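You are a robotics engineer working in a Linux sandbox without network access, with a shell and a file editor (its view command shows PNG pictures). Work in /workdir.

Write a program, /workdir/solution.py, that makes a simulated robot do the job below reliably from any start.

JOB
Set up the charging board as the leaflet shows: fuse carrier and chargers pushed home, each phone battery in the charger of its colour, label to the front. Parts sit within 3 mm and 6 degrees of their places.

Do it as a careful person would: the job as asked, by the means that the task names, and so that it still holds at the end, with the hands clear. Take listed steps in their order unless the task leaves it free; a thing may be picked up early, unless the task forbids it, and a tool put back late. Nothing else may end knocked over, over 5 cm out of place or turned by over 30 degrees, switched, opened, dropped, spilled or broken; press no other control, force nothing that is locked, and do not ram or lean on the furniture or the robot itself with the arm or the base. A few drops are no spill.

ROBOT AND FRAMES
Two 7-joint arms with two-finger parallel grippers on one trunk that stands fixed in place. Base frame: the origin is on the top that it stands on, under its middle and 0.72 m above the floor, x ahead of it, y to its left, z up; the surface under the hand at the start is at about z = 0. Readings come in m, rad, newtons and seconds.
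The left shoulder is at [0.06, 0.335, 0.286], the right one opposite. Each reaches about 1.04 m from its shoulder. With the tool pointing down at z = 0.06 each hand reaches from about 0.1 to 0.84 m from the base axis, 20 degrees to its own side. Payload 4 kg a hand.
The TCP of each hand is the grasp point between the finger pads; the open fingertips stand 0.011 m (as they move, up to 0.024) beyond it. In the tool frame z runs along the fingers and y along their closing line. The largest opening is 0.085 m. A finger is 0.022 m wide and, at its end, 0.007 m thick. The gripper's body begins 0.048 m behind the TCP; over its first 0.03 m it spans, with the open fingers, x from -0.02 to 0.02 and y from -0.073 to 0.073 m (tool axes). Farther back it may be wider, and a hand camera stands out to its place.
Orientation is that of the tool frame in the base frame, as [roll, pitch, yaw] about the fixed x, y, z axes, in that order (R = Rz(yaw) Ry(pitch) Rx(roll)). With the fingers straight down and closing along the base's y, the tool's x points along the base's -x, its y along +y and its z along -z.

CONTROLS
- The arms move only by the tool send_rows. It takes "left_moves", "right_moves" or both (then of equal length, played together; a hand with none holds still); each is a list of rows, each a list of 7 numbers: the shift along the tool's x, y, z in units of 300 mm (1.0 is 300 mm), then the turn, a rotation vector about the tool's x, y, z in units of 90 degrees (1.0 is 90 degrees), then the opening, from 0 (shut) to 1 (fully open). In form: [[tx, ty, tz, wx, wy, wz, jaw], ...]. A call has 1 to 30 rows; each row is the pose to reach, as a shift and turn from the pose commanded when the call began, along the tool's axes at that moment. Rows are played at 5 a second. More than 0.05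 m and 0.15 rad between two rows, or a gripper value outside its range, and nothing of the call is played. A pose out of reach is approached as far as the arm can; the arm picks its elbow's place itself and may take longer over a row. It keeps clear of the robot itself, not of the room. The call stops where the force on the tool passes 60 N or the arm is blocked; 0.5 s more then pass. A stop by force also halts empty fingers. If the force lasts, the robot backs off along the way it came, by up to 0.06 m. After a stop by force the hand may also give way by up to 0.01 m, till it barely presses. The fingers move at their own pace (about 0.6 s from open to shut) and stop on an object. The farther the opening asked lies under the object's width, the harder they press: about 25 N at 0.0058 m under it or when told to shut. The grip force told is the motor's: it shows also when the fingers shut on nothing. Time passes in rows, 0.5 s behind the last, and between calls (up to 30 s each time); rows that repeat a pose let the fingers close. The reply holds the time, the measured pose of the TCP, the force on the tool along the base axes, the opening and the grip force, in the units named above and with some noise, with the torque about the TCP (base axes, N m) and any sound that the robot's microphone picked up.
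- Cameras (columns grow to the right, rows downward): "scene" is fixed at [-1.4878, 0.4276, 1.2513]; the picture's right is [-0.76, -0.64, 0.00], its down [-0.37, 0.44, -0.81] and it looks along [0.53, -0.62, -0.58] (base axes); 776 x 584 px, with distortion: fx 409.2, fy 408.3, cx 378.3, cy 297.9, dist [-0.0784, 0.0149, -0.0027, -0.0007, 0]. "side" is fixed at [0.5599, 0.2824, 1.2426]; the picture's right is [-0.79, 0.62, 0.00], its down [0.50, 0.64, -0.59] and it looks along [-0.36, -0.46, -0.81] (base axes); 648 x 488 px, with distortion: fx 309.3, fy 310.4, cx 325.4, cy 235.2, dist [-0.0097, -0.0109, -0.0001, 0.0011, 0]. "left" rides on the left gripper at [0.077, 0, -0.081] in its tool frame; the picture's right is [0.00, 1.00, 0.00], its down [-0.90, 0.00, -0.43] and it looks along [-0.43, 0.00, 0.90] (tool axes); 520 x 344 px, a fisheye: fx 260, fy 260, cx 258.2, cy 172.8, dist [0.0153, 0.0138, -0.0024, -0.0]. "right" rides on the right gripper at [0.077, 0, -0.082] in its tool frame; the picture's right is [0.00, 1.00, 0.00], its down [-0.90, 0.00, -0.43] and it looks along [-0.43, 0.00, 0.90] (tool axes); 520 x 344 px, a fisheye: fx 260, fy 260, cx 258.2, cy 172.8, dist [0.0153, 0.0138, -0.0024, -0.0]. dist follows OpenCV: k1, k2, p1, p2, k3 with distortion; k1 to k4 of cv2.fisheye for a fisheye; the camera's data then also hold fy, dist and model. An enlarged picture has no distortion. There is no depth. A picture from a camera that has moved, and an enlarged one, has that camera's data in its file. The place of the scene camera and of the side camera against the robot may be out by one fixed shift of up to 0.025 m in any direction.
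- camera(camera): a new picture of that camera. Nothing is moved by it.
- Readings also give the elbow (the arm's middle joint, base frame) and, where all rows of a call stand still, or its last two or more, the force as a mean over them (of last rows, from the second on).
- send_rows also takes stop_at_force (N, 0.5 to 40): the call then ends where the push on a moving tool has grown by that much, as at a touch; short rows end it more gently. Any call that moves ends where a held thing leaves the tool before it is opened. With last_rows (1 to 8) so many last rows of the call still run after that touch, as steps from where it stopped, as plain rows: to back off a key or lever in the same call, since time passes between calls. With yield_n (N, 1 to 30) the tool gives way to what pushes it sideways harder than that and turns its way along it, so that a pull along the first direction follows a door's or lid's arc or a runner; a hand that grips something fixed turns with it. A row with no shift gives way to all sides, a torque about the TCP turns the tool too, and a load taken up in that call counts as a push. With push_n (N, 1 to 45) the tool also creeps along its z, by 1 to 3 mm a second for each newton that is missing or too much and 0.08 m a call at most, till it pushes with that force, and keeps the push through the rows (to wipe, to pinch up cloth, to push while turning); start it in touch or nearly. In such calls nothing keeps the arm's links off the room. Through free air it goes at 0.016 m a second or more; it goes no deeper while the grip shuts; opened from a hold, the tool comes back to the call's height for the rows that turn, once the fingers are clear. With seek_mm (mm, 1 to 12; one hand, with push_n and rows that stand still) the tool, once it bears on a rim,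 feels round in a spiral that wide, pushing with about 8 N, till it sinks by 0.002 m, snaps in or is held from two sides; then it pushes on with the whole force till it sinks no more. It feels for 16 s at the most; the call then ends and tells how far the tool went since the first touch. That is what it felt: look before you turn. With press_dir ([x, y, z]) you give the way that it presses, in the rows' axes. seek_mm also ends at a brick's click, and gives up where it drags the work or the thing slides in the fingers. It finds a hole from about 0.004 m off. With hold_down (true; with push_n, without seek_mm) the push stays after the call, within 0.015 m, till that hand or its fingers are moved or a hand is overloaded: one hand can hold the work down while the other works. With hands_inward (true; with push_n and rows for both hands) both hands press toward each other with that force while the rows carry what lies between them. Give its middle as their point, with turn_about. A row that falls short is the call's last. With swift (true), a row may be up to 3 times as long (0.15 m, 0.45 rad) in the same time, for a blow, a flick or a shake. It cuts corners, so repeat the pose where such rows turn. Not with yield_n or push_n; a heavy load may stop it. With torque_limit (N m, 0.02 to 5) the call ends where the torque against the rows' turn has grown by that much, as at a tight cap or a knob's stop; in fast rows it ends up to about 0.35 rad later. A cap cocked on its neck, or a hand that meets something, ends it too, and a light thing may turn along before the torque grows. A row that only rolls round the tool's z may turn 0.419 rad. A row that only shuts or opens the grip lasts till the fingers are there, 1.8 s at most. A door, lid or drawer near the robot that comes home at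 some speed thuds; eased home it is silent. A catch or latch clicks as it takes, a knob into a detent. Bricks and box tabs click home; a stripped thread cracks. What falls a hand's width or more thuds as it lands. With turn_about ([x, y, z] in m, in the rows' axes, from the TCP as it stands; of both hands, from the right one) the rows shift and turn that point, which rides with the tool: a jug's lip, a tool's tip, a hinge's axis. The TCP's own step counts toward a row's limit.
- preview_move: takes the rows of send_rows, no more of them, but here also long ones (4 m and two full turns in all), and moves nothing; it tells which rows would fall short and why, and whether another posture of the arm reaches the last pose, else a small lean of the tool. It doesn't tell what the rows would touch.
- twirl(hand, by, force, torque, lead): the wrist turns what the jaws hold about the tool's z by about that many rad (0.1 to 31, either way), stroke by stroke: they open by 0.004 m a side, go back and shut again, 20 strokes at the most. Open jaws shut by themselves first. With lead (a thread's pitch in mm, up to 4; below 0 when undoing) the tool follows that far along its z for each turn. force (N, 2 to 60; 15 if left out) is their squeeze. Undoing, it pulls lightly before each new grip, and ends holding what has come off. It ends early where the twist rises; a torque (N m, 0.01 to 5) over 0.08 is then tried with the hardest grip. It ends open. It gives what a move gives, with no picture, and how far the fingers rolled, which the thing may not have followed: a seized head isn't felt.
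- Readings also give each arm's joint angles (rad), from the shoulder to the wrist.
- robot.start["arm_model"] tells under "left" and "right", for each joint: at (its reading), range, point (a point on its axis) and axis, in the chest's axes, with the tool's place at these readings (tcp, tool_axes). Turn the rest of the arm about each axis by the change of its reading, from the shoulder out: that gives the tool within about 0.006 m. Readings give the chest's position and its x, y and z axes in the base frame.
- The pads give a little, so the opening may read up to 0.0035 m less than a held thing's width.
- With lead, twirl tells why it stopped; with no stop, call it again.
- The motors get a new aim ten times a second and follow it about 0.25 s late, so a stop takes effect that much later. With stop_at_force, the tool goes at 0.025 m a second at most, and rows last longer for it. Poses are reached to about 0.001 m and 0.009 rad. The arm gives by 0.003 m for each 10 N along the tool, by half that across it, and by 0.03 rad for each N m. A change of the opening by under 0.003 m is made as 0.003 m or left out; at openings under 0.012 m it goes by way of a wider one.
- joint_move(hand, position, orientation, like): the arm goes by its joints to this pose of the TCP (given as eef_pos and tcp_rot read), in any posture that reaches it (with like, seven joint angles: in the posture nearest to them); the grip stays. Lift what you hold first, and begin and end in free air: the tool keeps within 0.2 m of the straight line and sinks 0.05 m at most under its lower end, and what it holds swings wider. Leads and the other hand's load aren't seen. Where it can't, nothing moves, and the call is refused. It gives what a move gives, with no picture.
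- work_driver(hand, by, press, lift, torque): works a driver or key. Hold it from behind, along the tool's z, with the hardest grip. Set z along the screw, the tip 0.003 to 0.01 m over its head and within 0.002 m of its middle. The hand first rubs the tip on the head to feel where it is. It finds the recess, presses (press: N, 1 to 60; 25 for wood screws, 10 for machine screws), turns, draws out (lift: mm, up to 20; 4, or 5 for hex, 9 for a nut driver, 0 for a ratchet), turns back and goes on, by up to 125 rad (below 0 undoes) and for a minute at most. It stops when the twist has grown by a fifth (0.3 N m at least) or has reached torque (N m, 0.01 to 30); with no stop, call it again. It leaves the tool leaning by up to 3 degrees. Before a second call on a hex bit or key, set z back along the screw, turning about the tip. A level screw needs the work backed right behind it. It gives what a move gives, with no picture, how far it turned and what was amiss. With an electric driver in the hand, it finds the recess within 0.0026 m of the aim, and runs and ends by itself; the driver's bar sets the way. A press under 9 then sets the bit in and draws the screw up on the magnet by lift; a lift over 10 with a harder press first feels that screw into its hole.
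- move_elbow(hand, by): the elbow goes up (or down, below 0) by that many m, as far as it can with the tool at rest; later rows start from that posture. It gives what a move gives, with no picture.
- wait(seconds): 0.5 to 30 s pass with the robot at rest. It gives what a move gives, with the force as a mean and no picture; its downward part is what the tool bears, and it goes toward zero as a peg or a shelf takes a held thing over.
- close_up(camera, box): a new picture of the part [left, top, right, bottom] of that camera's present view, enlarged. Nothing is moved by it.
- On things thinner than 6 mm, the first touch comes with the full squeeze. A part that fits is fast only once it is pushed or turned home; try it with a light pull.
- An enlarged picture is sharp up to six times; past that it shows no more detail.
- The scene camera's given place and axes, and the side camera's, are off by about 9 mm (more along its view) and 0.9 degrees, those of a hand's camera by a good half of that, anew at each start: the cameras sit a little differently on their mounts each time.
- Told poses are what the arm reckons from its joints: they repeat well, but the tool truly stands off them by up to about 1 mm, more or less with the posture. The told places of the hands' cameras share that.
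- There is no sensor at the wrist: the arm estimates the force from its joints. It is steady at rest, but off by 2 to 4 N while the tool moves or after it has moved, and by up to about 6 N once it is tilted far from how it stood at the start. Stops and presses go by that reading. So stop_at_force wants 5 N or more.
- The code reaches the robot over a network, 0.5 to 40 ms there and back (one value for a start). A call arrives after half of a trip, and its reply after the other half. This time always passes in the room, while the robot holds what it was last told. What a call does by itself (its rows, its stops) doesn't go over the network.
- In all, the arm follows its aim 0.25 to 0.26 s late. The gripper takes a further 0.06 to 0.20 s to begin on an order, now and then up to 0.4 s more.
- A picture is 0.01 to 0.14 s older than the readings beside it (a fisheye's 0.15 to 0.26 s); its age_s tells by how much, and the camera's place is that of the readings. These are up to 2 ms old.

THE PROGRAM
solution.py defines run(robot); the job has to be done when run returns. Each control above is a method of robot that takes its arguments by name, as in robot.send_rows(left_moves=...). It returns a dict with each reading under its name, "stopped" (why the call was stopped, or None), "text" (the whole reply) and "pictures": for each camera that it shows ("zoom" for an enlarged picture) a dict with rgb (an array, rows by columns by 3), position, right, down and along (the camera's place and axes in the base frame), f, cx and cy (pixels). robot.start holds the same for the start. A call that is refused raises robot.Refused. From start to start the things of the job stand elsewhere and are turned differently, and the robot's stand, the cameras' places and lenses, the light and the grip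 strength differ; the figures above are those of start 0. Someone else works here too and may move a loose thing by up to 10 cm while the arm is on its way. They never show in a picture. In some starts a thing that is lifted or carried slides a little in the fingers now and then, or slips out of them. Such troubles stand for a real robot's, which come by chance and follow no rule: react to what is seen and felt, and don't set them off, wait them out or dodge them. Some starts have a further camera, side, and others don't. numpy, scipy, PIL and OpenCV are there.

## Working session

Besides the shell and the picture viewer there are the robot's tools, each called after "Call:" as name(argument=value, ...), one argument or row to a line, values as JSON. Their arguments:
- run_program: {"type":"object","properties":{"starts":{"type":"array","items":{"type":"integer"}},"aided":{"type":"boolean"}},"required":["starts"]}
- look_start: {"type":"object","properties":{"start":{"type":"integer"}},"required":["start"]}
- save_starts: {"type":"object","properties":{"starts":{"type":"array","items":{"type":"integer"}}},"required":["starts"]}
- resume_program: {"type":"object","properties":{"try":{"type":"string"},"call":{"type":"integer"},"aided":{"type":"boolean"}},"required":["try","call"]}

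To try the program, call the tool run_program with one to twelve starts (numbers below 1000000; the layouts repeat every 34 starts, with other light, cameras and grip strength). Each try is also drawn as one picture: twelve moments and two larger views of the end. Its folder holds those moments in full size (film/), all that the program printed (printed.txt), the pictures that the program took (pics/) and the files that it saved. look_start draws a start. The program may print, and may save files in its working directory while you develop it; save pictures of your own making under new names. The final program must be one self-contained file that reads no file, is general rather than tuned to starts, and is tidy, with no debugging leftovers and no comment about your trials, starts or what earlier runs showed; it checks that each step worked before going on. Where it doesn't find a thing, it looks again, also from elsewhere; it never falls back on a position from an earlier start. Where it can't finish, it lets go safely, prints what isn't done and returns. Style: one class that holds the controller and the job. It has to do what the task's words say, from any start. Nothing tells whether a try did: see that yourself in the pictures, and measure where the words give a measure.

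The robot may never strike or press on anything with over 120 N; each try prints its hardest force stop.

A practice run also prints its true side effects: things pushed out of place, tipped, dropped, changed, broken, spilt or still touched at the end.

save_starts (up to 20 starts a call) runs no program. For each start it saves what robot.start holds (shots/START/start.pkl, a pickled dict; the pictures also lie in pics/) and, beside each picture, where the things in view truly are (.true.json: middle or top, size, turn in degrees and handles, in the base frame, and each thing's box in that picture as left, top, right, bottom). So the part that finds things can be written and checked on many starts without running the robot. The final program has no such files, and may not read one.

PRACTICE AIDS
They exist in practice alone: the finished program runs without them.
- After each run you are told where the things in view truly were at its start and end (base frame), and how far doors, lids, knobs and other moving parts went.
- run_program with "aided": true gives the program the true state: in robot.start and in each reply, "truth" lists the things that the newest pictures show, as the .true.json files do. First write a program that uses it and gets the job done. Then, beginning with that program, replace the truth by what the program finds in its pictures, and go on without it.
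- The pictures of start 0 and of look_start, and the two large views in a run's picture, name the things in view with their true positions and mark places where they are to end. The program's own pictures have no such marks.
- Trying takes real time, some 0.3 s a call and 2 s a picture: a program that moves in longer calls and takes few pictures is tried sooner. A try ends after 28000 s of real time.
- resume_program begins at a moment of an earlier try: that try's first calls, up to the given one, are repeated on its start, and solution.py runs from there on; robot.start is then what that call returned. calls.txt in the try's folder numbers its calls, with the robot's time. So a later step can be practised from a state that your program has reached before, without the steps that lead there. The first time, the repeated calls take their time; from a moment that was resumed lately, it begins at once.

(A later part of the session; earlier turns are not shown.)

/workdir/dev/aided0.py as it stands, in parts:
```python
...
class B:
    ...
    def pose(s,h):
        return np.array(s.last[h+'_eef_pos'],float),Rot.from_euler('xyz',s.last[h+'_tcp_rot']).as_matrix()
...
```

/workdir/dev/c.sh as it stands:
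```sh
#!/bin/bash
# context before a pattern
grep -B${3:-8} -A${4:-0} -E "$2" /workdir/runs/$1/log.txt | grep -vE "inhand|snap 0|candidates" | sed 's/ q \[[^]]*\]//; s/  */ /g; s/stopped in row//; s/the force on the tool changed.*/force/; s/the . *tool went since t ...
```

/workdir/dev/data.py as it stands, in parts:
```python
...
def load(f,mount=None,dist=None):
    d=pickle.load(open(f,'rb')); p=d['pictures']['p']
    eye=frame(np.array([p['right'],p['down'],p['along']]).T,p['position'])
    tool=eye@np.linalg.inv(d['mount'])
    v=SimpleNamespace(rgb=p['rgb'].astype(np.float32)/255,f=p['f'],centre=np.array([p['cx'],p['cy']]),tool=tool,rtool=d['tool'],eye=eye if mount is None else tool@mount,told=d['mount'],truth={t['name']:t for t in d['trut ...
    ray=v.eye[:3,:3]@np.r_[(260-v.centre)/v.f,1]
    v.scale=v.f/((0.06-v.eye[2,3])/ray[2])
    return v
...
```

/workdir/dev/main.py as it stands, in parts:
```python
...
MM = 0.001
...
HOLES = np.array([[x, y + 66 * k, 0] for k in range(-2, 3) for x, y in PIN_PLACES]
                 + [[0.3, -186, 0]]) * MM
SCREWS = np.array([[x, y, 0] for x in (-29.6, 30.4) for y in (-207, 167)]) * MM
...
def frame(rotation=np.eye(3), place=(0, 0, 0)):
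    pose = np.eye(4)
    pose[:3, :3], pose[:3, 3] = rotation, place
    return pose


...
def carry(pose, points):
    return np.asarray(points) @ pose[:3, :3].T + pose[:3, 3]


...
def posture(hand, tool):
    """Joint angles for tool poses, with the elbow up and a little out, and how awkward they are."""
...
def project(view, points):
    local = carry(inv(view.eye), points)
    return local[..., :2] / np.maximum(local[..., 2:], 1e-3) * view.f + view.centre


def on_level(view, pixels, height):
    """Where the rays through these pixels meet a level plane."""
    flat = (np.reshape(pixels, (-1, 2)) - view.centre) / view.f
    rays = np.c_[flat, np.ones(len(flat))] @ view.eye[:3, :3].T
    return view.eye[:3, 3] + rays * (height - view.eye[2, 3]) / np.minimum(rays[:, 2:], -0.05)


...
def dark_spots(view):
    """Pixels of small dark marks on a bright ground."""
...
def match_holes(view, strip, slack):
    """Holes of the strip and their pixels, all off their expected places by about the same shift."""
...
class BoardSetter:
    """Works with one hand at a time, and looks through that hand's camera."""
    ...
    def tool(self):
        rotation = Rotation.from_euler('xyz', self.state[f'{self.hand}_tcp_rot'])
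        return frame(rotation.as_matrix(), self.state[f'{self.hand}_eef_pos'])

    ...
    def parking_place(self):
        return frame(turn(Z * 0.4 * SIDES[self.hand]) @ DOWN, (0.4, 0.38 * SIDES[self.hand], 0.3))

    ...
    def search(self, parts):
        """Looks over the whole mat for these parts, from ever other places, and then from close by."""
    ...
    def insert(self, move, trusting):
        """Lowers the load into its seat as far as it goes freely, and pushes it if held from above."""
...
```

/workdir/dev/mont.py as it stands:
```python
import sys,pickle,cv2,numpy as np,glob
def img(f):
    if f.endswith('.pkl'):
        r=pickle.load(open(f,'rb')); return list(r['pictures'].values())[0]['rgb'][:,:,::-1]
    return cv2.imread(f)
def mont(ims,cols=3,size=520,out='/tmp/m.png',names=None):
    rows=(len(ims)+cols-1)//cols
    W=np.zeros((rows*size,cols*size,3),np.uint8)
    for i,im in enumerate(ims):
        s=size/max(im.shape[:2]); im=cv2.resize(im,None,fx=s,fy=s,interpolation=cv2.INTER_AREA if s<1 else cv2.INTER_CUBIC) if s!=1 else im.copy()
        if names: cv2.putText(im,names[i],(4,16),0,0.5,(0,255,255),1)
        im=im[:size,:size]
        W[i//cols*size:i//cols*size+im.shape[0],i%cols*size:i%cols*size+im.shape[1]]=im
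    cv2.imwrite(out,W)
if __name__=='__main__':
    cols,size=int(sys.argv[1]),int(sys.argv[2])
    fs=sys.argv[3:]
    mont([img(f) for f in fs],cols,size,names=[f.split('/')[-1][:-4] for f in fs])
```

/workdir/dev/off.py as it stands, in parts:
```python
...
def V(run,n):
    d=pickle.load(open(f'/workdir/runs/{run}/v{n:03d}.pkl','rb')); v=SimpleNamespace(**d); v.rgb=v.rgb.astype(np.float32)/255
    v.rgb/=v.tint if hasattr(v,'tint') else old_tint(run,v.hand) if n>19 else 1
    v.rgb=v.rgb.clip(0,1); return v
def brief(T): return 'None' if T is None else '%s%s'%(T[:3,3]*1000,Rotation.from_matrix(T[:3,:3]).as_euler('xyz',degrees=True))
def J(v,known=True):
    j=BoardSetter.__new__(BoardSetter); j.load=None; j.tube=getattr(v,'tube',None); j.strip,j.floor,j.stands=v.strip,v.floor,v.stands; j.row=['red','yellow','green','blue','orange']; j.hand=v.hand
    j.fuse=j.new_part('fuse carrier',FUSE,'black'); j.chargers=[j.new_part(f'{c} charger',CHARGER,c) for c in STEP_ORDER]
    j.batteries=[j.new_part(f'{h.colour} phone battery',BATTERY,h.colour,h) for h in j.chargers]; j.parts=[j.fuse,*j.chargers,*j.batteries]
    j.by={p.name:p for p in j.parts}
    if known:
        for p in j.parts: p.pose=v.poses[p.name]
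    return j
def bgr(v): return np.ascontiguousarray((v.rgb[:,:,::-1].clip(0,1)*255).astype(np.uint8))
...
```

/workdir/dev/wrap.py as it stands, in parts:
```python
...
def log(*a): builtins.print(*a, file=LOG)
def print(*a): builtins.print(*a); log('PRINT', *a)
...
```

Call:
run_program(
  starts=[5,24,27,33],
  aided=true,
)

```text
start 5: the program ran to its end; ended at 1810 s after 1363 calls; force stops 0; side effects: none; picture: runs/024_start5/film.png
truly, at the start (base frame, m): red phone battery middle [0.322, -0.351, 0.039], turned -90.0 degrees; yellow phone battery middle [0.322, -0.195, 0.039], turned -90.0 degrees; green phone battery middle [0.322, -0.403, 0.039], turned -90.0 degrees; blue phone battery middle [0.322, -0.247, 0.039], turned -90.0 degrees; orange phone battery middle [0.322, -0.299, 0.039], turned -90.0 degrees; fuse carrier middle [0.44, -0.36, 0.03], turned -90.0 degrees; red charger middle [0.322, 0.195, 0.044], turned -90.0 degrees; yellow charger middle [0.316, 0.035, 0.044], turned -84.0 degrees; green charger middle [0.322, 0.335, 0.044], turned -90.0 degrees; blue charger middle [0.322, 0.125, 0.044], turned -90.0 degrees; orange charger middle [0.322, 0.265, 0.044], turned -90.0 degrees; charging strip middle [0.458, -0.03, 0.037], turned -90.0 degrees; charging leaflet middle [0.668, -0.039, 0.133], turned -88.0 degrees; grey work mat middle [0.38, -0.03, 0.019], turned -90.0 degrees; glue tube middle [0.63, 0.25, 0.042], turned -90.0 degrees
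truly, at the end (base frame, m): red phone battery middle [0.467, 0.121, 0.111], turned -90.0 degrees; yellow phone battery middle [0.347, -0.195, 0.023], turned -90.0 degrees; green phone battery middle [0.468, -0.011, 0.111], turned -90.0 degrees; blue phone battery middle [0.468, -0.077, 0.111], turned -90.0 degrees; orange phone battery middle [0.468, -0.143, 0.111], turned -90.0 degrees; fuse carrier middle [0.46, -0.196, 0.061], turned -91.0 degrees; red charger middle [0.46, 0.122, 0.069], turned -90.0 degrees; yellow charger middle [0.46, 0.056, 0.069], turned -90.0 degrees; green charger middle [0.46, -0.01, 0.069], turned -90.0 degrees; blue charger middle [0.46, -0.076, 0.069], turned -90.0 degrees; orange charger middle [0.46, -0.142, 0.069], turned -90.0 degrees; blue cloth middle [0.273, 0.469, 0.021], its own corners [[0.346, 0.557, 0.001], [0.238, 0.537, 0.001], [0.216, 0.378, 0.001], [0.391, 0.474, 0.015]], 22% lying open; paste jar middle [0.63, 0.34, 0.036], turned -90.0 degrees; glue tube middle [0.63, 0.25, 0.042], turned -90.0 degrees; service tray middle [0.62, 0.56, 0.015], turned -90.0 degrees; contact spray can middle [0.735, 0.363, 0.062], turned -90.0 degrees
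fuse carrier: it slipped out of the fingers; looking again
yellow charger: it slipped out of the fingers; looking again
red charger: it slipped out of the fingers; looking again
orange charger: it slipped out of the fingers; looking again
blue charger: it slipped out of the fingers; looking again
green charger: it slipped out of the fingers; looking again
yellow phone battery: it slipped out of the fingers; looking again
yellow phone battery: the fingers cannot get at it; looking again
yellow phone battery: the fingers cannot get at it; looking again
yellow phone battery: the fingers cannot get at it; looking again
yellow phone battery: the fingers cannot get at it; looking again
yellow phone battery: the fingers cannot get at it; looking again
yellow phone battery: the fingers cannot get at it; looking again
yellow phone battery: the fingers cannot get at it; looking again
yellow phone battery: the fingers cannot get at it; looking again
yellow phone battery: the fingers cannot get at it; looking again
yellow phone battery: the fingers cannot get at it; looking again
yellow phone battery: the fingers cannot get at it; looking again
GAVE UP the yellow phone battery could not be fitted
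red phone battery: it slipped out of the fingers; looking again
orange phone battery: it slipped out of the fingers; looking again
blue phone battery: it slipped out of the fingers; looking again
blue phone battery: it found no way there; nothing moved; looking again
blue phone battery: it found no way there; nothing moved; looking again
blue phone battery: it found no way there; nothing moved; looking again
green phone battery: it slipped out of the fingers; looking again
green phone battery: it is no longer where it was; looking again
Not done: yellow phone battery

start 24: the program ran to its end; ended at 1700 s after 1279 calls; force stops 0; side effects: none; picture: runs/024_start24/film.png
truly, at the start (base frame, m): red phone battery middle [0.322, -0.351, 0.039], turned -90.0 degrees; yellow phone battery middle [0.322, -0.195, 0.039], turned -90.0 degrees; green phone battery middle [0.322, -0.403, 0.039], turned -90.0 degrees; blue phone battery middle [0.322, -0.247, 0.039], turned -90.0 degrees; orange phone battery middle [0.322, -0.299, 0.039], turned -90.0 degrees; fuse carrier middle [0.44, -0.36, 0.03], turned -90.0 degrees; red charger middle [0.322, 0.195, 0.044], turned -90.0 degrees; yellow charger middle [0.322, 0.055, 0.044], turned -90.0 degrees; green charger middle [0.322, 0.335, 0.044], turned -90.0 degrees; blue charger middle [0.322, 0.125, 0.044], turned -90.0 degrees; orange charger middle [0.322, 0.265, 0.044], turned -90.0 degrees; charging strip middle [0.458, -0.03, 0.037], turned -90.0 degrees; charging leaflet middle [0.675, -0.03, 0.133], turned -90.0 degrees; grey work mat middle [0.38, -0.03, 0.019], turned -90.0 degrees; glue tube middle [0.63, 0.25, 0.042], turned -90.0 degrees
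truly, at the end (base frame, m): red phone battery middle [0.469, 0.121, 0.111], turned -90.0 degrees; yellow phone battery middle [0.305, -0.067, 0.015], turned -134.0 degrees; green phone battery middle [0.469, -0.011, 0.111], turned -90.0 degrees; blue phone battery middle [0.468, -0.077, 0.111], turned -90.0 degrees; orange phone battery middle [0.468, -0.143, 0.111], turned -90.0 degrees; fuse carrier middle [0.46, -0.197, 0.061], turned -90.0 degrees; red charger middle [0.46, 0.121, 0.069], turned -90.0 degrees; yellow charger middle [0.46, 0.055, 0.069], turned -90.0 degrees; green charger middle [0.46, -0.011, 0.069], turned -90.0 degrees; blue charger middle [0.46, -0.077, 0.069], turned -90.0 degrees; orange charger middle [0.46, -0.143, 0.069], turned -90.0 degrees; blue cloth middle [0.273, 0.469, 0.021], its own corners [[0.346, 0.557, 0.001], [0.238, 0.537, 0.001], [0.216, 0.378, 0.001], [0.391, 0.474, 0.015]], 22% lying open; paste jar middle [0.63, 0.34, 0.036], turned -90.0 degrees; glue tube middle [0.63, 0.25, 0.042], turned -90.0 degrees; service tray middle [0.62, 0.56, 0.015], turned -90.0 degrees; contact spray can middle [0.735, 0.363, 0.062], turned -90.0 degrees
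fuse carrier: it slipped out of the fingers; looking again
yellow charger: it slipped out of the fingers; looking again
red charger: it slipped out of the fingers; looking again
orange charger: it slipped out of the fingers; looking again
blue charger: it slipped out of the fingers; looking again
green charger: it slipped out of the fingers; looking again
green charger: it does not look seated; looking again
yellow phone battery: it slipped out of the fingers; looking again
yellow phone battery: the fingers cannot get at it; looking again
yellow phone battery: the fingers cannot get at it; looking again
yellow phone battery: the fingers cannot get at it; looking again
yellow phone battery: the fingers cannot get at it; looking again
yellow phone battery: the fingers cannot get at it; looking again
yellow phone battery: the fingers cannot get at it; looking again
yellow phone battery: the fingers cannot get at it; looking again
yellow phone battery: the fingers cannot get at it; looking again
yellow phone battery: the fingers cannot get at it; looking again
GAVE UP the yellow phone battery could not be fitted
red phone battery: it slipped out of the fingers; looking again
orange phone battery: it slipped out of the fingers; looking again
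blue phone battery: it slipped out of the fingers; looking again
green phone battery: it slipped out of the fingers; looking again
Not done: yellow phone battery

start 27: the program ran to its end; ended at 1248 s after 1061 calls; force stops 0; side effects: none; picture: runs/024_start27/film.png
truly, at the start (base frame, m): red phone battery middle [0.322, -0.351, 0.039], turned -90.0 degrees; yellow phone battery middle [0.322, -0.195, 0.039], turned -90.0 degrees; green phone battery middle [0.322, -0.403, 0.039], turned -90.0 degrees; blue phone battery middle [0.322, -0.247, 0.039], turned -90.0 degrees; orange phone battery middle [0.322, -0.299, 0.039], turned -90.0 degrees; fuse carrier middle [0.44, -0.36, 0.03], turned -90.0 degrees; red charger middle [0.322, 0.195, 0.044], turned -90.0 degrees; yellow charger middle [0.322, 0.055, 0.044], turned -90.0 degrees; green charger middle [0.322, 0.335, 0.044], turned -90.0 degrees; blue charger middle [0.322, 0.125, 0.044], turned -90.0 degrees; orange charger middle [0.322, 0.265, 0.044], turned -90.0 degrees; charging strip middle [0.458, -0.03, 0.037], turned -90.0 degrees; grey work mat middle [0.38, -0.03, 0.019], turned -90.0 degrees; charging leaflet middle [0.675, -0.03, 0.133], turned -90.0 degrees; glue tube middle [0.63, 0.25, 0.042], turned -90.0 degrees
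truly, at the end (base frame, m): red phone battery middle [0.467, 0.122, 0.111], turned -90.0 degrees; yellow phone battery middle [0.467, 0.056, 0.111], turned -90.0 degrees; green phone battery middle [0.467, -0.011, 0.111], turned -90.0 degrees; blue phone battery middle [0.468, -0.076, 0.111], turned -90.0 degrees; orange phone battery middle [0.468, -0.143, 0.111], turned -90.0 degrees; fuse carrier middle [0.46, -0.196, 0.061], turned -90.0 degrees; red charger middle [0.459, 0.122, 0.069], turned -90.0 degrees; yellow charger middle [0.459, 0.056, 0.069], turned -90.0 degrees; green charger middle [0.46, -0.01, 0.069], turned -90.0 degrees; blue charger middle [0.46, -0.076, 0.069], turned -90.0 degrees; orange charger middle [0.46, -0.142, 0.069], turned -90.0 degrees; blue cloth middle [0.273, 0.469, 0.021], its own corners [[0.346, 0.557, 0.001], [0.238, 0.537, 0.001], [0.216, 0.378, 0.001], [0.391, 0.474, 0.015]], 22% lying open; paste jar middle [0.63, 0.34, 0.036], turned -90.0 degrees; glue tube middle [0.63, 0.25, 0.042], turned -90.0 degrees; service tray middle [0.62, 0.56, 0.015], turned -90.0 degrees; contact spray can middle [0.735, 0.363, 0.062], turned -90.0 degrees
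fuse carrier: it slipped out of the fingers; looking again
yellow charger: it slipped out of the fingers; looking again
red charger: it slipped out of the fingers; looking again
orange charger: it slipped out of the fingers; looking again
orange charger: something is in the way of the fingers; looking again
blue charger: it slipped out of the fingers; looking again
green charger: it slipped out of the fingers; looking again
yellow phone battery: it slipped out of the fingers; looking again
red phone battery: it slipped out of the fingers; looking again
orange phone battery: it slipped out of the fingers; looking again
blue phone battery: it slipped out of the fingers; looking again
blue phone battery: it is no longer where it was; looking again
green phone battery: it slipped out of the fingers; looking again
The charging board is set up.

start 33: the program ran to its end; ended at 4744 s after 3113 calls; force stops 0; side effects: none; picture: runs/024_start33/film.png
truly, at the start (base frame, m): red phone battery middle [0.322, -0.351, 0.039], turned -90.0 degrees; yellow phone battery middle [0.322, -0.195, 0.039], turned -90.0 degrees; green phone battery middle [0.322, -0.403, 0.039], turned -90.0 degrees; blue phone battery middle [0.322, -0.247, 0.039], turned -90.0 degrees; orange phone battery middle [0.322, -0.299, 0.039], turned -90.0 degrees; fuse carrier middle [0.44, -0.36, 0.03], turned -90.0 degrees; red charger middle [0.322, 0.195, 0.044], turned -90.0 degrees; yellow charger middle [0.322, 0.055, 0.044], turned -90.0 degrees; green charger middle [0.322, 0.335, 0.044], turned -90.0 degrees; blue charger middle [0.322, 0.125, 0.044], turned -90.0 degrees; orange charger middle [0.322, 0.265, 0.044], turned -90.0 degrees; charging strip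 middle [0.458, -0.03, 0.037], turned -90.0 degrees; grey work mat middle [0.38, -0.03, 0.019], turned -90.0 degrees; charging leaflet middle [0.675, -0.03, 0.133], turned -90.0 degrees; glue tube middle [0.63, 0.25, 0.042], turned -90.0 degrees; paste jar middle [0.63, 0.34, 0.036], turned -90.0 degrees
truly, at the end (base frame, m): red phone battery middle [0.469, 0.121, 0.111], turned -90.0 degrees; yellow phone battery middle [0.469, 0.056, 0.111], turned -90.0 degrees; green phone battery middle [0.268, -0.582, 0.027], turned 61.0 degrees; blue phone battery middle [0.468, -0.077, 0.111], turned -90.0 degrees; orange phone battery middle [0.345, -0.338, 0.022], turned 177.0 degrees; fuse carrier middle [0.46, -0.197, 0.061], turned -90.0 degrees; red charger middle [0.461, 0.121, 0.069], turned -90.0 degrees; yellow charger middle [0.461, 0.055, 0.069], turned -90.0 degrees; green charger middle [0.461, -0.01, 0.069], turned -90.0 degrees; blue charger middle [0.461, -0.077, 0.069], turned -90.0 degrees; orange charger middle [0.46, -0.143, 0.069], turned -90.0 degrees; blue cloth middle [0.273, 0.469, 0.021], its own corners [[0.346, 0.557, 0.001], [0.238, 0.537, 0.001], [0.216, 0.378, 0.001], [0.391, 0.474, 0.015]], 22% lying open; paste jar middle [0.63, 0.34, 0.036], turned -90.0 degrees; glue tube middle [0.63, 0.25, 0.042], turned -90.0 degrees; service tray middle [0.62, 0.56, 0.015], turned -90.0 degrees; contact spray can middle [0.735, 0.363, 0.062], turned -90.0 degrees
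rrier: it slipped out of the fingers; looking again
yellow charger: it slipped out of the fingers; looking again
red charger: it slipped out of the fingers; looking again
red charger: its seat is not where it was; looking again
orange charger: it slipped out of the fingers; looking again
blue charger: it slipped out of the fingers; looking again
green charger: it slipped out of the fingers; looking again
yellow phone battery: it slipped out of the fingers; looking again
red phone battery: it slipped out of the fingers; looking again
orange phone battery: it slipped out of the fingers; looking again
orange phone battery: it found no way there; nothing moved; looking again
orange phone battery: it found no way there; nothing moved; looking again
orange phone battery: it found no way there; nothing moved; looking again
orange phone battery: it found no way there; nothing moved; looking again
orange phone battery: it found no way there; nothing moved; looking again
orange phone battery: it found no way there; nothing moved; looking again
orange phone battery: it found no way there; nothing moved; looking again
orange phone battery: it found no way there; nothing moved; looking again
orange phone battery: it found no way there; nothing moved; looking again
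orange phone battery: it found no way there; nothing moved; looking again
orange phone battery: it found no way there; nothing moved; looking again
GAVE UP the orange phone battery could not be fitted
blue phone battery: it slipped out of the fingers; looking again
green phone battery: it slipped out of the fingers; looking again
green phone battery: not to be seen: green phone battery; looking again
green phone battery: not to be seen: green phone battery; looking again
green phone battery: not to be seen: green phone battery; looking again
green phone battery: not to be seen: green phone battery; looking again
green phone battery: not to be seen: green phone battery; looking again
green phone battery: not to be seen: green phone battery; looking again
green phone battery: not to be seen: green phone battery; looking again
green phone battery: not to be seen: green phone battery; looking again
green phone battery: not to be seen: green phone battery; looking again
green phone battery: not to be seen: green phone battery; looking again
green phone battery: not to be seen: green phone battery; looking again
GAVE UP the green phone battery could not be fitted
Not done: orange phone battery, green phone battery
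```

```bash
cd /workdir; rm -rf runs/01[0-4]*; for r in 5 24 27 33; do echo "== $r"; awk '/INJECT/{f=1} /^  fit /{f=0} f' runs/024_start$r/log.txt | grep -E "^  (plan|INJECT|inspect.*(True)|gauge|press|lay_down)|PRINT" | grep -vE "slipped|cannot get|not to be seen" | python3 -c "
import sys,re
out='';cur=None;prev=''
for l in sys.stdin:
    l=l.strip()
    if l.startswith('INJECT'): cur=' '.join(l.split('[')[0].split()[2:]); out+='\n'+cur[:10]+':'; prev=''; continue
    s=''
    if l.startswith('inspect') and cur in l:
        m=re.search(r'c\[(.*?)\] TRUE \[(.*?)\] yaw (\S+) tilt (\S+)',l); import numpy as np
        a,b=np.array(m[1].split(),float),np.array(m[2].split(),float); s=' @%d,%d,%d/t%s(e%.0f)'%(*b,m[4],np.linalg.norm(a-b))
        if s[:10]==prev[:10]: s=''
        else: prev=s
    elif l.startswith('plan') and 'cost' in l:
        m=re.search(r'(left|right) cost (\S+) open (\S+) rest (\S+)',l); s=' %s%s%.0f'%(m[1][0],'R' if m[4]=='True' else 'S',float(m[2]))
    elif l.startswith('PRINT'): s=' !'+l.split(': ')[-1][:14]
    elif l.startswith(('gauge','press')): s=' '+l[:5]
    out+=s
print('\n'.join(x[:230] for x in out.split('\n')))"; done
```

```text
== 5

fuse carri: @446,-292,23/t90(e0) rS11 @460,-196,67/t0(e2) press
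yellow cha: @316,35,44/t0(e2) lS1 @460,56,69/t0(e1)
red charge: @320,196,44/t0(e1) lS3 @459,122,69/t0(e1)
orange cha: @320,262,44/t0(e1) lS2 @460,-142,69/t0(e2)
blue charg: @263,-38,35/t90(e1) lS9 @460,-76,76/t0(e1) press
green char: @322,335,44/t0(e1) lS3 @460,-10,69/t0(e2)
yellow pho: @344,-195,23/t109(e1)
red phone : @319,-350,39/t6(e1) rS5 @467,122,111/t0(e1)
orange pho: @321,-300,39/t0(e1) rS4 @468,-143,111/t0(e1)
blue phone: @312,-228,43/t71(e7) rR14 !it found no wa @312,-229,42/t73(e1) rR14 !it found no wa @312,-230,42/t73(e4) rS11 !it found no wa @299,-232,22/t94(e0) rR17 @290,-80,29/t90(e0) rS8 @468,-77,111/t0(e1) press
green phon: @334,-363,26/t72(e1) rS15 @468,-10,111/t0(e1) rS4 !it is no longe rS4 @468,-11,111/t0(e1)
== 24

fuse carri: @446,-309,28/t0(e1) rS2 @460,-196,61/t0(e1)
yellow cha: @323,55,44/t0(e2) lS2 @460,56,69/t0(e2)
red charge: @379,123,35/t92(e1) lR12 @295,-79,35/t90(e2) lS9 @460,122,76/t0(e1) press
orange cha: @323,264,44/t0(e2) lS2 @460,-142,69/t0(e2)
blue charg: @351,84,43/t10(e1) lS2 @460,-77,69/t0(e2)
green char: @381,178,39/t16(e2) lS3 gauge gauge @460,-10,69/t1(e2) !it does not lo
yellow pho: @366,-4,15/t90(e1) rR39 @291,-80,15/t90(e1) lR26 @305,-67,15/t90(e1)
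red phone : @426,-15,89/t0(e1) rS2 @469,121,111/t0(e1)
orange pho: @322,-311,41/t53(e1) rS6 @468,-142,111/t0(e1) press @468,-143,111/t0(e1)
blue phone: @300,-237,22/t93(e0) rR18 @351,-19,29/t90(e1) rS14 @468,-77,111/t0(e1) rS4
green phon: @322,-403,39/t0(e1) rS2 @469,-11,111/t0(e1)
== 27

fuse carri: @439,-361,30/t0(e1) rS2 gauge @460,-196,61/t0(e2)
yellow cha: @322,56,44/t0(e1) lS2 @460,56,69/t0(e1)
red charge: @325,194,44/t0(e1) lS3 @459,122,69/t0(e1)
orange cha: @322,263,44/t0(e1) lS2 !something is i @319,233,44/t0(e1) lS2 @460,-142,69/t0(e1)
blue charg: @324,122,44/t0(e2) lS2 @460,-76,69/t0(e2)
green char: @319,334,44/t0(e1) lS3 @460,-10,69/t0(e2)
yellow pho: @321,-158,37/t111(e1) rS11 @468,56,111/t0(e2) press @467,56,111/t0(e2)
red phone : @318,-343,43/t28(e2) rS6 @467,122,111/t0(e2)
orange pho: @323,-293,42/t18(e2) rS4 @468,-143,111/t0(e2)
blue phone: @304,-276,23/t90(e2) rR17 @288,-79,29/t90(e2) rS9 !it is no longe rS9 @468,-76,111/t0(e1) press
green phon: @320,-396,43/t21(e2) rS3 @467,-11,111/t0(e1)
== 33

fuse carri: @454,-334,23/t90(e1) rS14 @460,-196,68/t1(e1) rS5
yellow cha: @380,59,43/t123(e1) lR14 @295,-80,39/t90(e1) lS12 @460,56,75/t0(e1) press @460,56,69/t0(e2)
red charge: @377,122,39/t150(e1) lR14 @297,-80,39/t90(e2) lS13 !its seat is no lS13 @461,122,74/t1(e1) press
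orange cha: @321,264,44/t0(e1) lS2 @460,-142,69/t0(e2)
blue charg: @316,124,44/t0(e1) lS2 @460,-77,69/t0(e2)
green char: @372,114,39/t90(e1) rS15 @461,-11,75/t0(e2) press press @461,-10,69/t0(e2)
yellow pho: @419,-34,61/t0(e1) rS2 @469,56,111/t0(e2)
red phone : @443,40,111/t0(e2) lS2 @469,121,111/t0(e1)
orange pho: @344,-337,22/t88(e1) lR22 !it found no wa lR22 !it found no wa lR21 !it found no wa lR22 !it found no wa lR22 !it found no wa lR22 !it found no wa lR21 !it found no wa lR22 !it found no wa lR22 !it found no wa lR22 !it
blue phone: @323,-224,42/t90(e1) rS9 @468,-77,111/t0(e1) press
green phon:
```

```bash
cd /workdir; grep -B9 -m2 "PRINT blue phone battery: it found" runs/024_start5/log.txt | sed 's/  */ /g' | cut -c1-250;  echo; grep -B7 -m1 "PRINT orange phone battery: it found" runs/024_start33/log.txt | sed 's/  */ /g' | cut -c1-250; echo; dev/c.sh 024_start24 "PRINT green charger: it does not" 34 0 150; grep -n -m1 -B3 "cannot get" runs/024_start5/log.txt | cut -c1-150;  grep -n -m1 -B3 "cannot get" runs/024_start24/log.txt | cut -c1-150
```

```text
 remeasure 0.0s blue phone battery False 0.43 [ 315.3 -228.1 36.8][-106.6 25.2 -180. ] c[ 315.3 -228.1 36.8] TRUE [ 312. -228. 43.] yaw -48.0 tilt 71
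 .1032 1327.3 6 r [ 312.2 -234.6 58.2] F [-1.2, -1.7, 0.8] w67.3 q [ 2.5 -0.7 2.2 2.4 0.7 0.4 2.5] el0.61 {'stop_at_force': 8} 
 .1033 1328.7 1 r [ 311.6 -234.5 58.4] F [-0.4, -0.8, 0.9] w53.9 q [ 2.5 -0.7 2.2 2.4 0.7 0.4 2.5] el0.62 
 .1034 1330.0 4 r [ 304.1 -240.2 76. ] F [0.9, 0.9, -0.6] w53.9 q [ 2.4 -0.6 2.2 2.4 0.6 0.5 2.6] el0.63 
 pick 0.1s [ -5.9 -22.1 0. ][-90. 0. -30.]
 .1035 1331.5 5 r [ 303.2 -239.8 205.6] F [1.0, 0.0, 1.0] w53.9 q [ 1.9 -0.5 1.5 2.2 0.3 1. 2.6] el0.65 
 PREVIEW right hand would fall short: row 7, 8, 9, 10 (row 7: joint 1 at its end (1 is at the shoulder); short by 0.011 m and 0.052 rad; another posture of the arm reaches the last pose)
 .1037 1332.8 4 r [ 303.8 -239.4 301.5] F [-0.4, -0.3, 0.5] w53.9 q [ 1.7 -0.5 1.2 2. 0.2 1.3 2.6] el0.66 
 lay_down FAILED Refused('it found no way there; nothing moved')
PRINT blue phone battery: it found no way there; nothing moved; looking again
--
 remeasure 0.0s blue phone battery False 0.39 [ 312.3 -229.4 41.6][108.5 -25.5 0.2] c[ 312.3 -229.4 41.6] TRUE [ 312. -229. 42.] yaw -52.0 tilt 73
 .1070 1393.2 7 r [ 310.3 -234.8 58.3] F [-0.6, -0.4, 2.0] w67.3 q [ 2.4 -0.8 2.1 2.4 0.9 0.5 2.3] el0.58 {'stop_at_force': 8} 
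 .1071 1394.8 1 r [ 310.3 -234.7 58.6] F [-0.4, -0.5, 1.9] w52.8 q [ 2.4 -0.8 2.1 2.4 0.9 0.5 2.3] el0.58 
 .1072 1396.1 4 r [ 302.1 -241.2 75.5] F [0.7, 1.5, -1.2] w52.8 q [ 2.3 -0.8 2. 2.4 0.8 0.6 2.3] el0.59 
 pick 0.1s [ 5.5 17.1 0. ][-90. 0. 150.]
 .1073 1397.6 5 r [ 302.6 -241.7 201.7] F [-0.4, 0.8, -1.0] w52.8 q [ 1.9 -0.7 1.4 2.2 0.4 1. 2.5] el0.62 
 PREVIEW right hand would fall short: row 7, 8, 9, 10 (row 7: joint 1 at its end (1 is at the shoulder); short by 0.01 m and 0.052 rad; another posture of the arm reaches the last pose)
 .1075 1398.9 4 r [ 302.2 -241.5 302. ] F [0.9, 0.7, -0.6] w52.8 q [ 1.8 -0.6 1.1 2. 0.3 1.3 2.5] el0.63 
 lay_down FAILED Refused('it found no way there; nothing moved')
PRINT blue phone battery: it found no way there; nothing moved; looking again

 recognise orange phone battery [179, 180] [ 344.2 -337.8 21. ] 0.66 [ 344.3 -337.6 21. ][ -85.3 67.7 -179.3]
 inspect 1.8s orange phone battery True [ 344.3 -337.6 21. ][ -85.3 67.7 -179.3] c[ 344.3 -337.6 21. ] TRUE [ 344. -337. 22.] yaw -94.0 tilt 88
 inspect 5.7s orange phone battery True [ 344.3 -337.6 21. ][ -85.3 67.7 -179.3] c[ 344.3 -337.6 21. ] TRUE [ 344. -337. 22.] yaw -94.0 tilt 88
 plan 14.6s orange phone battery left cost 21.6 open 67.0 rest True grip [-17.5 -17.5 0. ][-90. 0. -30.] target [290.6 -80. 28.7][-90. 0. 135.]
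 .1003 1254.7 7 r [ 400.4 -379.7 300.5] F [1.4, -1.0, -0.9] w84.9 q [ 1.9 -0.2 1.8 1.8 0.2 1.3 2.6] el0.70 
 PREVIEW left hand would fall short: row 18, 19, 20, 21 (row 18: the arm would meet the other arm; short by 0.008 m and 0.017 rad; no clear posture reaches the last pose from here; it does with the tool turned
 pick FAILED Refused('it found no way there; nothing moved')
PRINT orange phone battery: it found no way there; nothing moved; looking again

 .639 724.9 1 l [475.7 -9.2 111.4] F [-0.3, 4.9, 9.1] w46.0 el0.53 {'push_n': 9, 'seek_mm': 4} ['the left tool went since the first touch: [0.0042, 0.
 .640 725.8 2 l [473.6 -10.7 147.6] F [-0.7, 0.7, -0.5] w46.0 el0.54 
 .641 728.3 6 l [464.9 -10.2 106.1] F [0.0, 0.0, 1.7] w46.0 el0.53 {'stop_at_force': 8} 
 .642 729.2 2 l [464.9 -8.7 146.2] F [0.6, 0.8, 0.4] w46.0 el0.55 
 gauge_grip 0.0s [ 5.1 0.8 10.3][-179.7 -14.6 179.8]
 check_grip 0.1s grip [ 5. 0.9 16.5][-179.7 -15. 179.8] c[460. -9.7 125.2] TRUE [460. -9. 126.] yaw 0.0 tilt 0
 check_seat 0.0s False home [466.3 -9.9 72.8][ 0. 0. -0.1]
 .645 733.0 7 l [470.9 -8.9 111.4] F [0.2, 1.7, 1.9] w46.0 el0.53 {'stop_at_force': 8} [" 6 (left hand): force
 .646 743.5 1 l [465.5 -10.1 95.2] F [0.7, 1.2, 1.1] w46.0 el0.52 {'push_n': 9, 'seek_mm': 4} ['the left tool went since the first touch: [-0.0055, -0
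 .647 745.6 8 l [465. -10.4 89. ] F [-2.2, 2.8, 30.7] w46.0 el0.52 {'push_n': 30} ['heard: snap']
 .648 746.9 1 l [465. -10.4 88.9] F [1.6, 1.4, 1.0] w54.7 el0.52 
 .649 747.8 2 l [463.4 -8.3 112.5] F [-0.1, 2.1, -1.1] w54.7 el0.53 
 insert 0.4s 
 .650 748.8 2 l [463.9 -8. 145.3] F [-0.1, 1.3, 0.1] w54.7 el0.55 
 .652 750.1 4 l [447.3 58.8 171.6] F [-0.8, 1.1, 1.0] w85.1 el0.63 
 .656 752.6 5 l [446.1 -81.3 171.9] F [0.5, 1.6, 1.8] w85.1 el0.58 
 recognise green charger [121, 122] [460. -11.5 72.5] 0.46 [460.1 -11.3 72.8][-0.7 0.5 0.2]
 recognise green charger [121, 122] [450. -12.5 81.8] 0.46 [460.1 -11.3 72.8][-0.7 0.5 0.2]
 recognise green charger [121, 122] [492. -42.5 16.8] 0.00 [492. -42.5 16.8][ 0. 90. 0.]
 recognise green charger [121, 122] [492. 20.5 16.8] 0.00 [492. 20.5 16.8][ 0. 90. 0.]
 inspect 7.0s green charger True [460.1 -11.3 72.8][-0.7 0.5 0.2] c[460. -11.4 68.3] TRUE [460. -10. 69.] yaw 0.0 tilt 1
PRINT green charger: it does not look seated; looking again
726-     recognise yellow phone battery [131, 132] [ 341.3 -196.4   26.5] 0.61 [ 344.3 -195.5   23.1][179.7  72.1 179.7]
727-  remeasure 0.1s blue phone battery True 0.71 [ 322.2 -247.4   38.4][-0.3 -0.  -0.2] c[ 322.2 -247.4   38.4] TRUE [ 322. -247.   39.] yaw 0.0 tilt
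728-  inspect 3.0s yellow phone battery True [ 344.3 -195.5   23.1][179.7  72.1 179.7] c[ 344.3 -195.5   23.1] TRUE [ 344. -195.   23.] yaw 0.0 tilt 1
729:  plan FAILED RuntimeError('the fingers cannot get at it')
790-     recognise yellow phone battery [134, 135] [367.2  -3.7  14.6] 0.84 [367.   -3.5  14.2][99.5 88.8 25.2]
791-  inspect 1.6s yellow phone battery True [367.   -3.5  14.2][99.5 88.8 25.2] c[367.   -3.5  14.2] TRUE [366.  -4.  15.] yaw -74.0 tilt 90
792-  inspect 4.2s yellow phone battery True [367.   -3.5  14.2][99.5 88.8 25.2] c[367.   -3.5  14.2] TRUE [366.  -4.  15.] yaw -74.0 tilt 90
793:  plan FAILED RuntimeError('the fingers cannot get at it')
```

```bash
cd /workdir; grep -A75 "INJECT drop green charger" runs/024_start24/log.txt | grep -E "check_seat|check_grip|snap|plan|check_strip|inspect|\{" | sed 's/ q \[[^]]*\]//; s/  */ /g' | cut -c1-170; grep -A200 "INJECT drop yellow phone" runs/024_start24/log.txt | grep -E "plan|inspect yellow|inspect.*yellow ph|lay_down|snap" | sed 's/  */ /g' | cut -c1-170 | head -40 | tr '\n' '|' | sed 's/ snap 0.0s//g' | tr '|' '\n' | grep -v "^ v"
```

```text
 snap 0.0s v113
 snap 0.0s v114
 inspect 2.7s yellow charger True [460.3 54.4 72.2][ 0.1 -0.3 -0.1] c[460.3 54.4 67.7] TRUE [460. 55. 69.] yaw 0.0 tilt 0
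 check_strip 2.7s [460.3 -11.5 61.8][ 0. 0. -0.1]
 snap 0.0s v115
 snap 0.0s v116
 inspect 2.8s green charger True [379.5 177.7 41.9][ -0.1 -15.5 -5.4] c[380.7 177.5 37.6] TRUE [381. 178. 39.] yaw -6.0 tilt 16
 plan 0.5s green charger left cost 3.2 open 54.0 rest False grip [ 5.6 0. 16.6][180. -15. 180.] target [460.3 -11.5 72.8][ 0. 0. -0.1]
 snap 0.0s v117
 .624 688.5 6 l [379.9 177.1 59. ] F [-0.8, 0.9, 2.8] w54.5 el0.63 {'stop_at_force': 8} 
 snap 0.0s v118
 check_grip 0.1s grip [ 5.1 0.8 16.5][-179.7 -14.6 179.8] c[461. -11.4 151.8] TRUE [462. -10. 153.] yaw 0.0 tilt 0
 check_seat 0.0s True home [466.3 -9.9 72.8][ 0. 0. -0.1]
 .632 699.5 10 l [471.8 -9.9 111.5] F [0.6, 1.9, 2.5] w46.0 el0.53 {'stop_at_force': 8} ["stopped in row 9 (left hand): the force on the tool changed by as much as was as
 .634 703.0 6 l [464.1 -9.8 110. ] F [0.8, 0.4, 2.2] w46.0 el0.53 {'stop_at_force': 8} 
 snap 0.0s v119
 check_grip 0.1s grip [ 5.1 0.8 14.2][-179.7 -14.6 179.8] c[458.6 -9.1 130.7] TRUE [459. -8. 129.] yaw 0.0 tilt 0
 check_seat 0.0s False home [466.3 -9.9 72.8][ 0. 0. -0.1]
 .638 707.8 8 l [471.5 -9.7 111.3] F [-0.3, 1.4, 1.7] w46.0 el0.53 {'stop_at_force': 8} ["stopped in row 7 (left hand): the force on the tool changed by as much as was as
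 .639 724.9 1 l [475.7 -9.2 111.4] F [-0.3, 4.9, 9.1] w46.0 el0.53 {'push_n': 9, 'seek_mm': 4} ['the left tool went since the first touch: [0.0042, 0.0004, 0.0]']
 .641 728.3 6 l [464.9 -10.2 106.1] F [0.0, 0.0, 1.7] w46.0 el0.53 {'stop_at_force': 8} 
 snap 0.0s v120
 inspect 1.6s yellow phone battery True [367. -3.5 14.2][99.5 88.8 25.2] c[367. -3.5 14.2] TRUE [366. -4. 15.] yaw -74.0 tilt 90
 inspect 4.2s yellow phone battery True [367. -3.5 14.2][99.5 88.8 25.2] c[367. -3.5 14.2] TRUE [366. -4. 15.] yaw -74.0 tilt 90
 plan FAILED RuntimeError('the fingers cannot get at it')
 inspect 1.5s yellow phone battery True [366.7 -3.7 14.8][94.2 89.1 19.9] c[366.7 -3.7 14.8] TRUE [366. -4. 15.] yaw -74.0 tilt 90
 plan 15.4s yellow phone battery right cost 38.7 open 67.0 rest True grip [-18.1 13.2 0. ][-90. 0. -90.] target [291.1 -80. 14.7][90. 90. 0.]
 lay_down 0.0s 
 inspect 1.7s yellow phone battery True [292. -79.9 14.8][89.7 88.9 -0.6] c[292. -79.9 14.8] TRUE [291. -80. 15.] yaw -90.0 tilt 90
 plan 14.3s yellow phone battery left cost 26.2 open 67.0 rest True grip [-20. 14.3 0. ][ -90. 0. -135.] target [291.1 -80. 28.8][90. 0. 45.]
 lay_down 0.0s 
 inspect 1.7s yellow phone battery True [304.9 -67.5 14. ][64.1 88.9 19.7] c[304.9 -67.5 14. ] TRUE [305. -67. 15.] yaw -44.0 tilt 90
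 inspect 4.7s yellow phone battery True [304.9 -67.5 14. ][64.1 88.9 19.7] c[304.9 -67.5 14. ] TRUE [305. -67. 15.] yaw -44.0 tilt 90
 plan FAILED RuntimeError('the fingers cannot get at it')
 inspect 1.7s yellow phone battery True [305. -67.6 13.8][63.9 88.7 19.4] c[305. -67.6 13.8] TRUE [305. -67. 15.] yaw -44.0 tilt 90
 plan FAILED RuntimeError('the fingers cannot get at it')
```

```bash
cd /workdir; python3 - <<'EOF'
import json
for t in json.load(open('/workdir/shots/0/pics/000_side.true.json')) if False else []: pass
import glob
f=glob.glob('/workdir/shots/*/pics/*side.true.json')[0]
d=json.load(open(f)); d=d if isinstance(d,list) else d.get('things',d)
for t in d:
    if 'mat' in t['name'] or 'strip' in t['name']: print(t)
EOF
cat > dev/t_seat.py <<'EOF'
import sys,re,glob; sys.path.insert(0,'/workdir/dev')
from off import *
from collections import defaultdict
S=defaultdict(list)
for d in sorted(glob.glob('/workdir/runs/02*')):
    R=d.split('/')[-1]
    for l in open(d+'/log.txt'):
        m=re.match(r'  snap .* v(\d+)',l)
        if m: n=int(m[1])
        if l.startswith('  check_seat'):
            v=V(R,n); j=J(v); p=j.by[v.load[0]]; p.held=True; j.load=SimpleNamespace(part=p,tool=v.load[1])
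            if p.host: continue
            holes,px=match_holes(v,v.strip,7*MM); marks=carry(v.strip,holes)
            sh=norm(np.median(on_level(v,px,marks[0,2])-marks,axis=0))*1000 if len(holes) else -1
            S[p.name].append(len(holes))
            if sh>1.5 or len(holes)<2: print(R,n,p.name,len(holes),'%.1f'%sh)
for k in S: print(k,np.bincount(S[k]))
EOF
python3 dev/t_seat.py; python3 - <<'EOF'
import sys; sys.path.insert(0,'/workdir/dev')
from off import *
ims=[]
for R,n in (('024_start24',118),('024_start24',119),('022_start14',88)):
    v=V(R,n); im=bgr(v)
    for q in project(v,carry(v.strip,np.r_[HOLES,SCREWS])): cv2.circle(im,tuple(q.astype(int)),4,(255,0,255),1)
    for q in dark_spots(v): cv2.circle(im,tuple(q.astype(int)),8,(0,255,255),1)
    ims.append(im)
mont(ims,3,500)
EOF
```

```text
{'name': 'charging strip', 'centre': [0.458, -0.03, 0.037], 'size': [0.43, 0.11, 0.05], 'yaw': -90.0, 'tilt': 0, 'foot_top_z': [0.012, 0.062], 'box': [91, 244, 170, 319]}
{'name': 'grey work mat', 'centre': [0.38, -0.03, 0.019], 'size': [0.8, 0.34, 0.037], 'yaw': -90.0, 'tilt': 0, 'foot_top_z': [0.0, 0.037], 'box': [55, 221, 218, 374]}
021_start31 77 orange charger 6 1.5
022_start4 75 fuse carrier 6 1.5
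023_start23 105 blue charger 5 1.6
024_start24 118 green charger 1 6.2
024_start24 119 green charger 0 -1.0
024_start24 120 green charger 0 -1.0
024_start33 96 red charger 0 -1.0
024_start33 102 red charger 0 -1.0
024_start33 115 orange charger 6 1.8
024_start33 139 green charger 0 -1.0
024_start5 89 orange charger 5 1.7
fuse carrier [ 0  0  1  4 16 10  6  0  2  1]
yellow charger [ 0  0  0  0  2  0  1  0 10  5  5]
red charger [ 2  0 12  4  1  3]
orange charger [ 0  0  1  2  0 12  8]
blue charger [ 0  0  0  1  0 12  8]
green charger [ 3  1 10  9]
```

View /tmp/m.png

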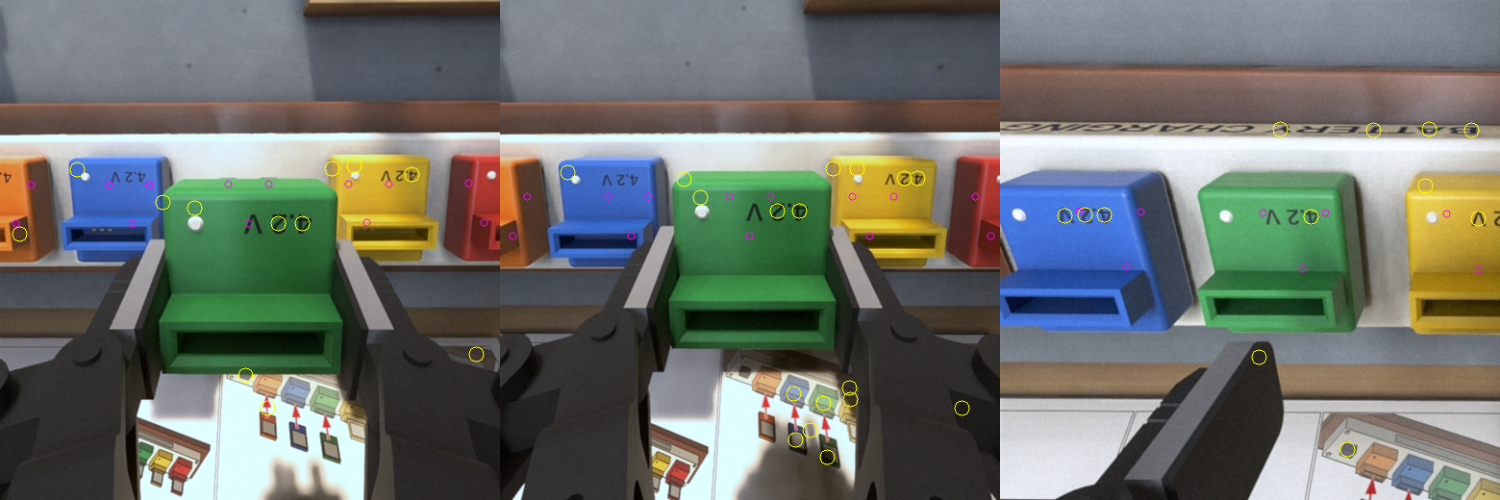

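```bash
cd /workdir; grep -n "" runs/024_start5/calls.txt | sed -n '1034,1042p' | cut -c1-260; grep -B16 -m1 "PRINT blue phone battery: it found" runs/024_start5/log.txt | grep plan | cut -c1-220; cat dev/main.py > solution.py; cat >> solution.py <<'EOF'

def run(robot):
    job = BoardSetter(robot); job.hand = 'right'; job.jaw = 0
    print(job.state['right_joint angles'], job.tool[:3, 3])
    import json
    goal = frame(Rotation.from_euler('xyz', GOAL[3:]).as_matrix(), GOAL[:3])
    like = posture('right', goal)[0]; print('like', like.round(2), posture('right', goal)[1])
    def attempt(name, pose, like):
        try:
            kw = {} if like is None else {'like': list(map(float, like))}
            r = robot.joint_move(hand='right', position=pose[:3, 3].tolist(), orientation=Rotation.from_matrix(pose[:3, :3]).as_euler('xyz').tolist(), **kw)
            print(name, 'ok', r['right_joint angles'], r['clock']); return True
        except robot.Refused as e:
            print(name, e); return False
    attempt('like', goal, like)
    park = job.parking_place()
    attempt('park', park, posture('right', park)[0])
    attempt('like', goal, like) or attempt('free', goal, None)
EOF
```

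```text
1034:1034 1330.0 s send_rows
1035:1035 1331.5 s send_rows
1036:1036 1331.5 s preview_move
1037:1037 1332.8 s send_rows
1038:1038 1332.8 s preview_move
1039:1039 1334.1 s send_rows
1040:1040 1341.1 s send_rows
1041:1041 1342.2 s send_rows
1042:1042 1343.1 s send_rows
  plan 7.6s blue phone battery right cost 13.8 open 67.0 rest True grip [ -5.4 -22.    0. ][-90.   0. -30.] target [290.5 -80.   28.5][ -90.    0. -135.]
```

```bash
cd /workdir; python3 - <<'EOF'
import sys; sys.path.insert(0,'/workdir/dev')
from off import *
def P(p,e): return frame(Rotation.from_euler('xyz',e,degrees=True).as_matrix(),np.array(p)*MM)
g=P([290.5,-80,28.5],[-90,0,-135])@P([-5.9,-22.1,0],[-90,0,-30]); g[2,3]=0.3015
open('solution.py','a').write('GOAL=%r\n'%[*map(float,g[:3,3]),*map(float,Rotation.from_matrix(g[:3,:3]).as_euler('xyz'))]); print(brief(g),posture('right',g))
EOF
```

```text
[294.7 -75.8 301.5][-180.  -30. -135.] (array([ 0.4,  0.6, -0.8,  1.4,  0.2,  1.9,  2.7]), np.float64(0.28217262964044915))
```

Call:
resume_program(
  try="024_start5",
  call=1037,
)

```text
start 5: the program ran to its end; ended at 1346 s after 5 calls; force stops 0; side effects: cb battery blue is still touched; picture: runs/025_start5/film.png
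truly, at the start (base frame, m): red phone battery middle [0.322, -0.351, 0.039], turned -90.0 degrees; yellow phone battery middle [0.322, -0.195, 0.039], turned -90.0 degrees; green phone battery middle [0.322, -0.403, 0.039], turned -90.0 degrees; blue phone battery middle [0.322, -0.247, 0.039], turned -90.0 degrees; orange phone battery middle [0.322, -0.299, 0.039], turned -90.0 degrees; fuse carrier middle [0.44, -0.36, 0.03], turned -90.0 degrees; red charger middle [0.322, 0.195, 0.044], turned -90.0 degrees; yellow charger middle [0.316, 0.035, 0.044], turned -84.0 degrees; green charger middle [0.322, 0.335, 0.044], turned -90.0 degrees; blue charger middle [0.322, 0.125, 0.044], turned -90.0 degrees; orange charger middle [0.322, 0.265, 0.044], turned -90.0 degrees; charging strip middle [0.458, -0.03, 0.037], turned -90.0 degrees; charging leaflet middle [0.668, -0.039, 0.133], turned -88.0 degrees; grey work mat middle [0.38, -0.03, 0.019], turned -90.0 degrees; glue tube middle [0.63, 0.25, 0.042], turned -90.0 degrees
truly, at the end (base frame, m): red phone battery middle [0.468, 0.121, 0.111], turned -90.0 degrees; yellow phone battery middle [0.345, -0.195, 0.023], turned -90.0 degrees; green phone battery middle [0.322, -0.403, 0.039], turned -90.0 degrees; blue phone battery middle [0.29, -0.08, 0.286], turned -59.0 degrees; orange phone battery middle [0.468, -0.143, 0.111], turned -90.0 degrees; fuse carrier middle [0.46, -0.196, 0.061], turned -91.0 degrees; red charger middle [0.46, 0.122, 0.069], turned -90.0 degrees; yellow charger middle [0.46, 0.056, 0.069], turned -90.0 degrees; green charger middle [0.46, -0.01, 0.069], turned -90.0 degrees; blue charger middle [0.46, -0.076, 0.069], turned -90.0 degrees; orange charger middle [0.46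, -0.142, 0.069], turned -90.0 degrees; grey work mat middle [0.38, -0.03, 0.019], turned -90.0 degrees; charging strip middle [0.458, -0.03, 0.037], turned -90.0 degrees; blue cloth middle [0.273, 0.469, 0.021], its own corners [[0.346, 0.557, 0.001], [0.238, 0.537, 0.001], [0.216, 0.378, 0.001], [0.391, 0.474, 0.015]], 22% lying open; paste jar middle [0.63, 0.34, 0.036], turned -90.0 degrees; glue tube middle [0.63, 0.25, 0.042], turned -90.0 degrees
[1.747, -0.508, 1.18, 1.995, 0.208, 1.293, 2.62] [ 0.3039 -0.2393  0.3013]
like [ 0.35  0.6  -0.82  1.35  0.24  1.86  2.75] 0.28217262964044915
like it found no way there; nothing moved
park ok [-1.127, 0.305, -1.251, 1.745, 0.3, 1.312, 2.555] 1341.2
like ok [0.342, 0.628, -0.843, 1.342, 0.26, 1.854, 2.737] 1345.7
```

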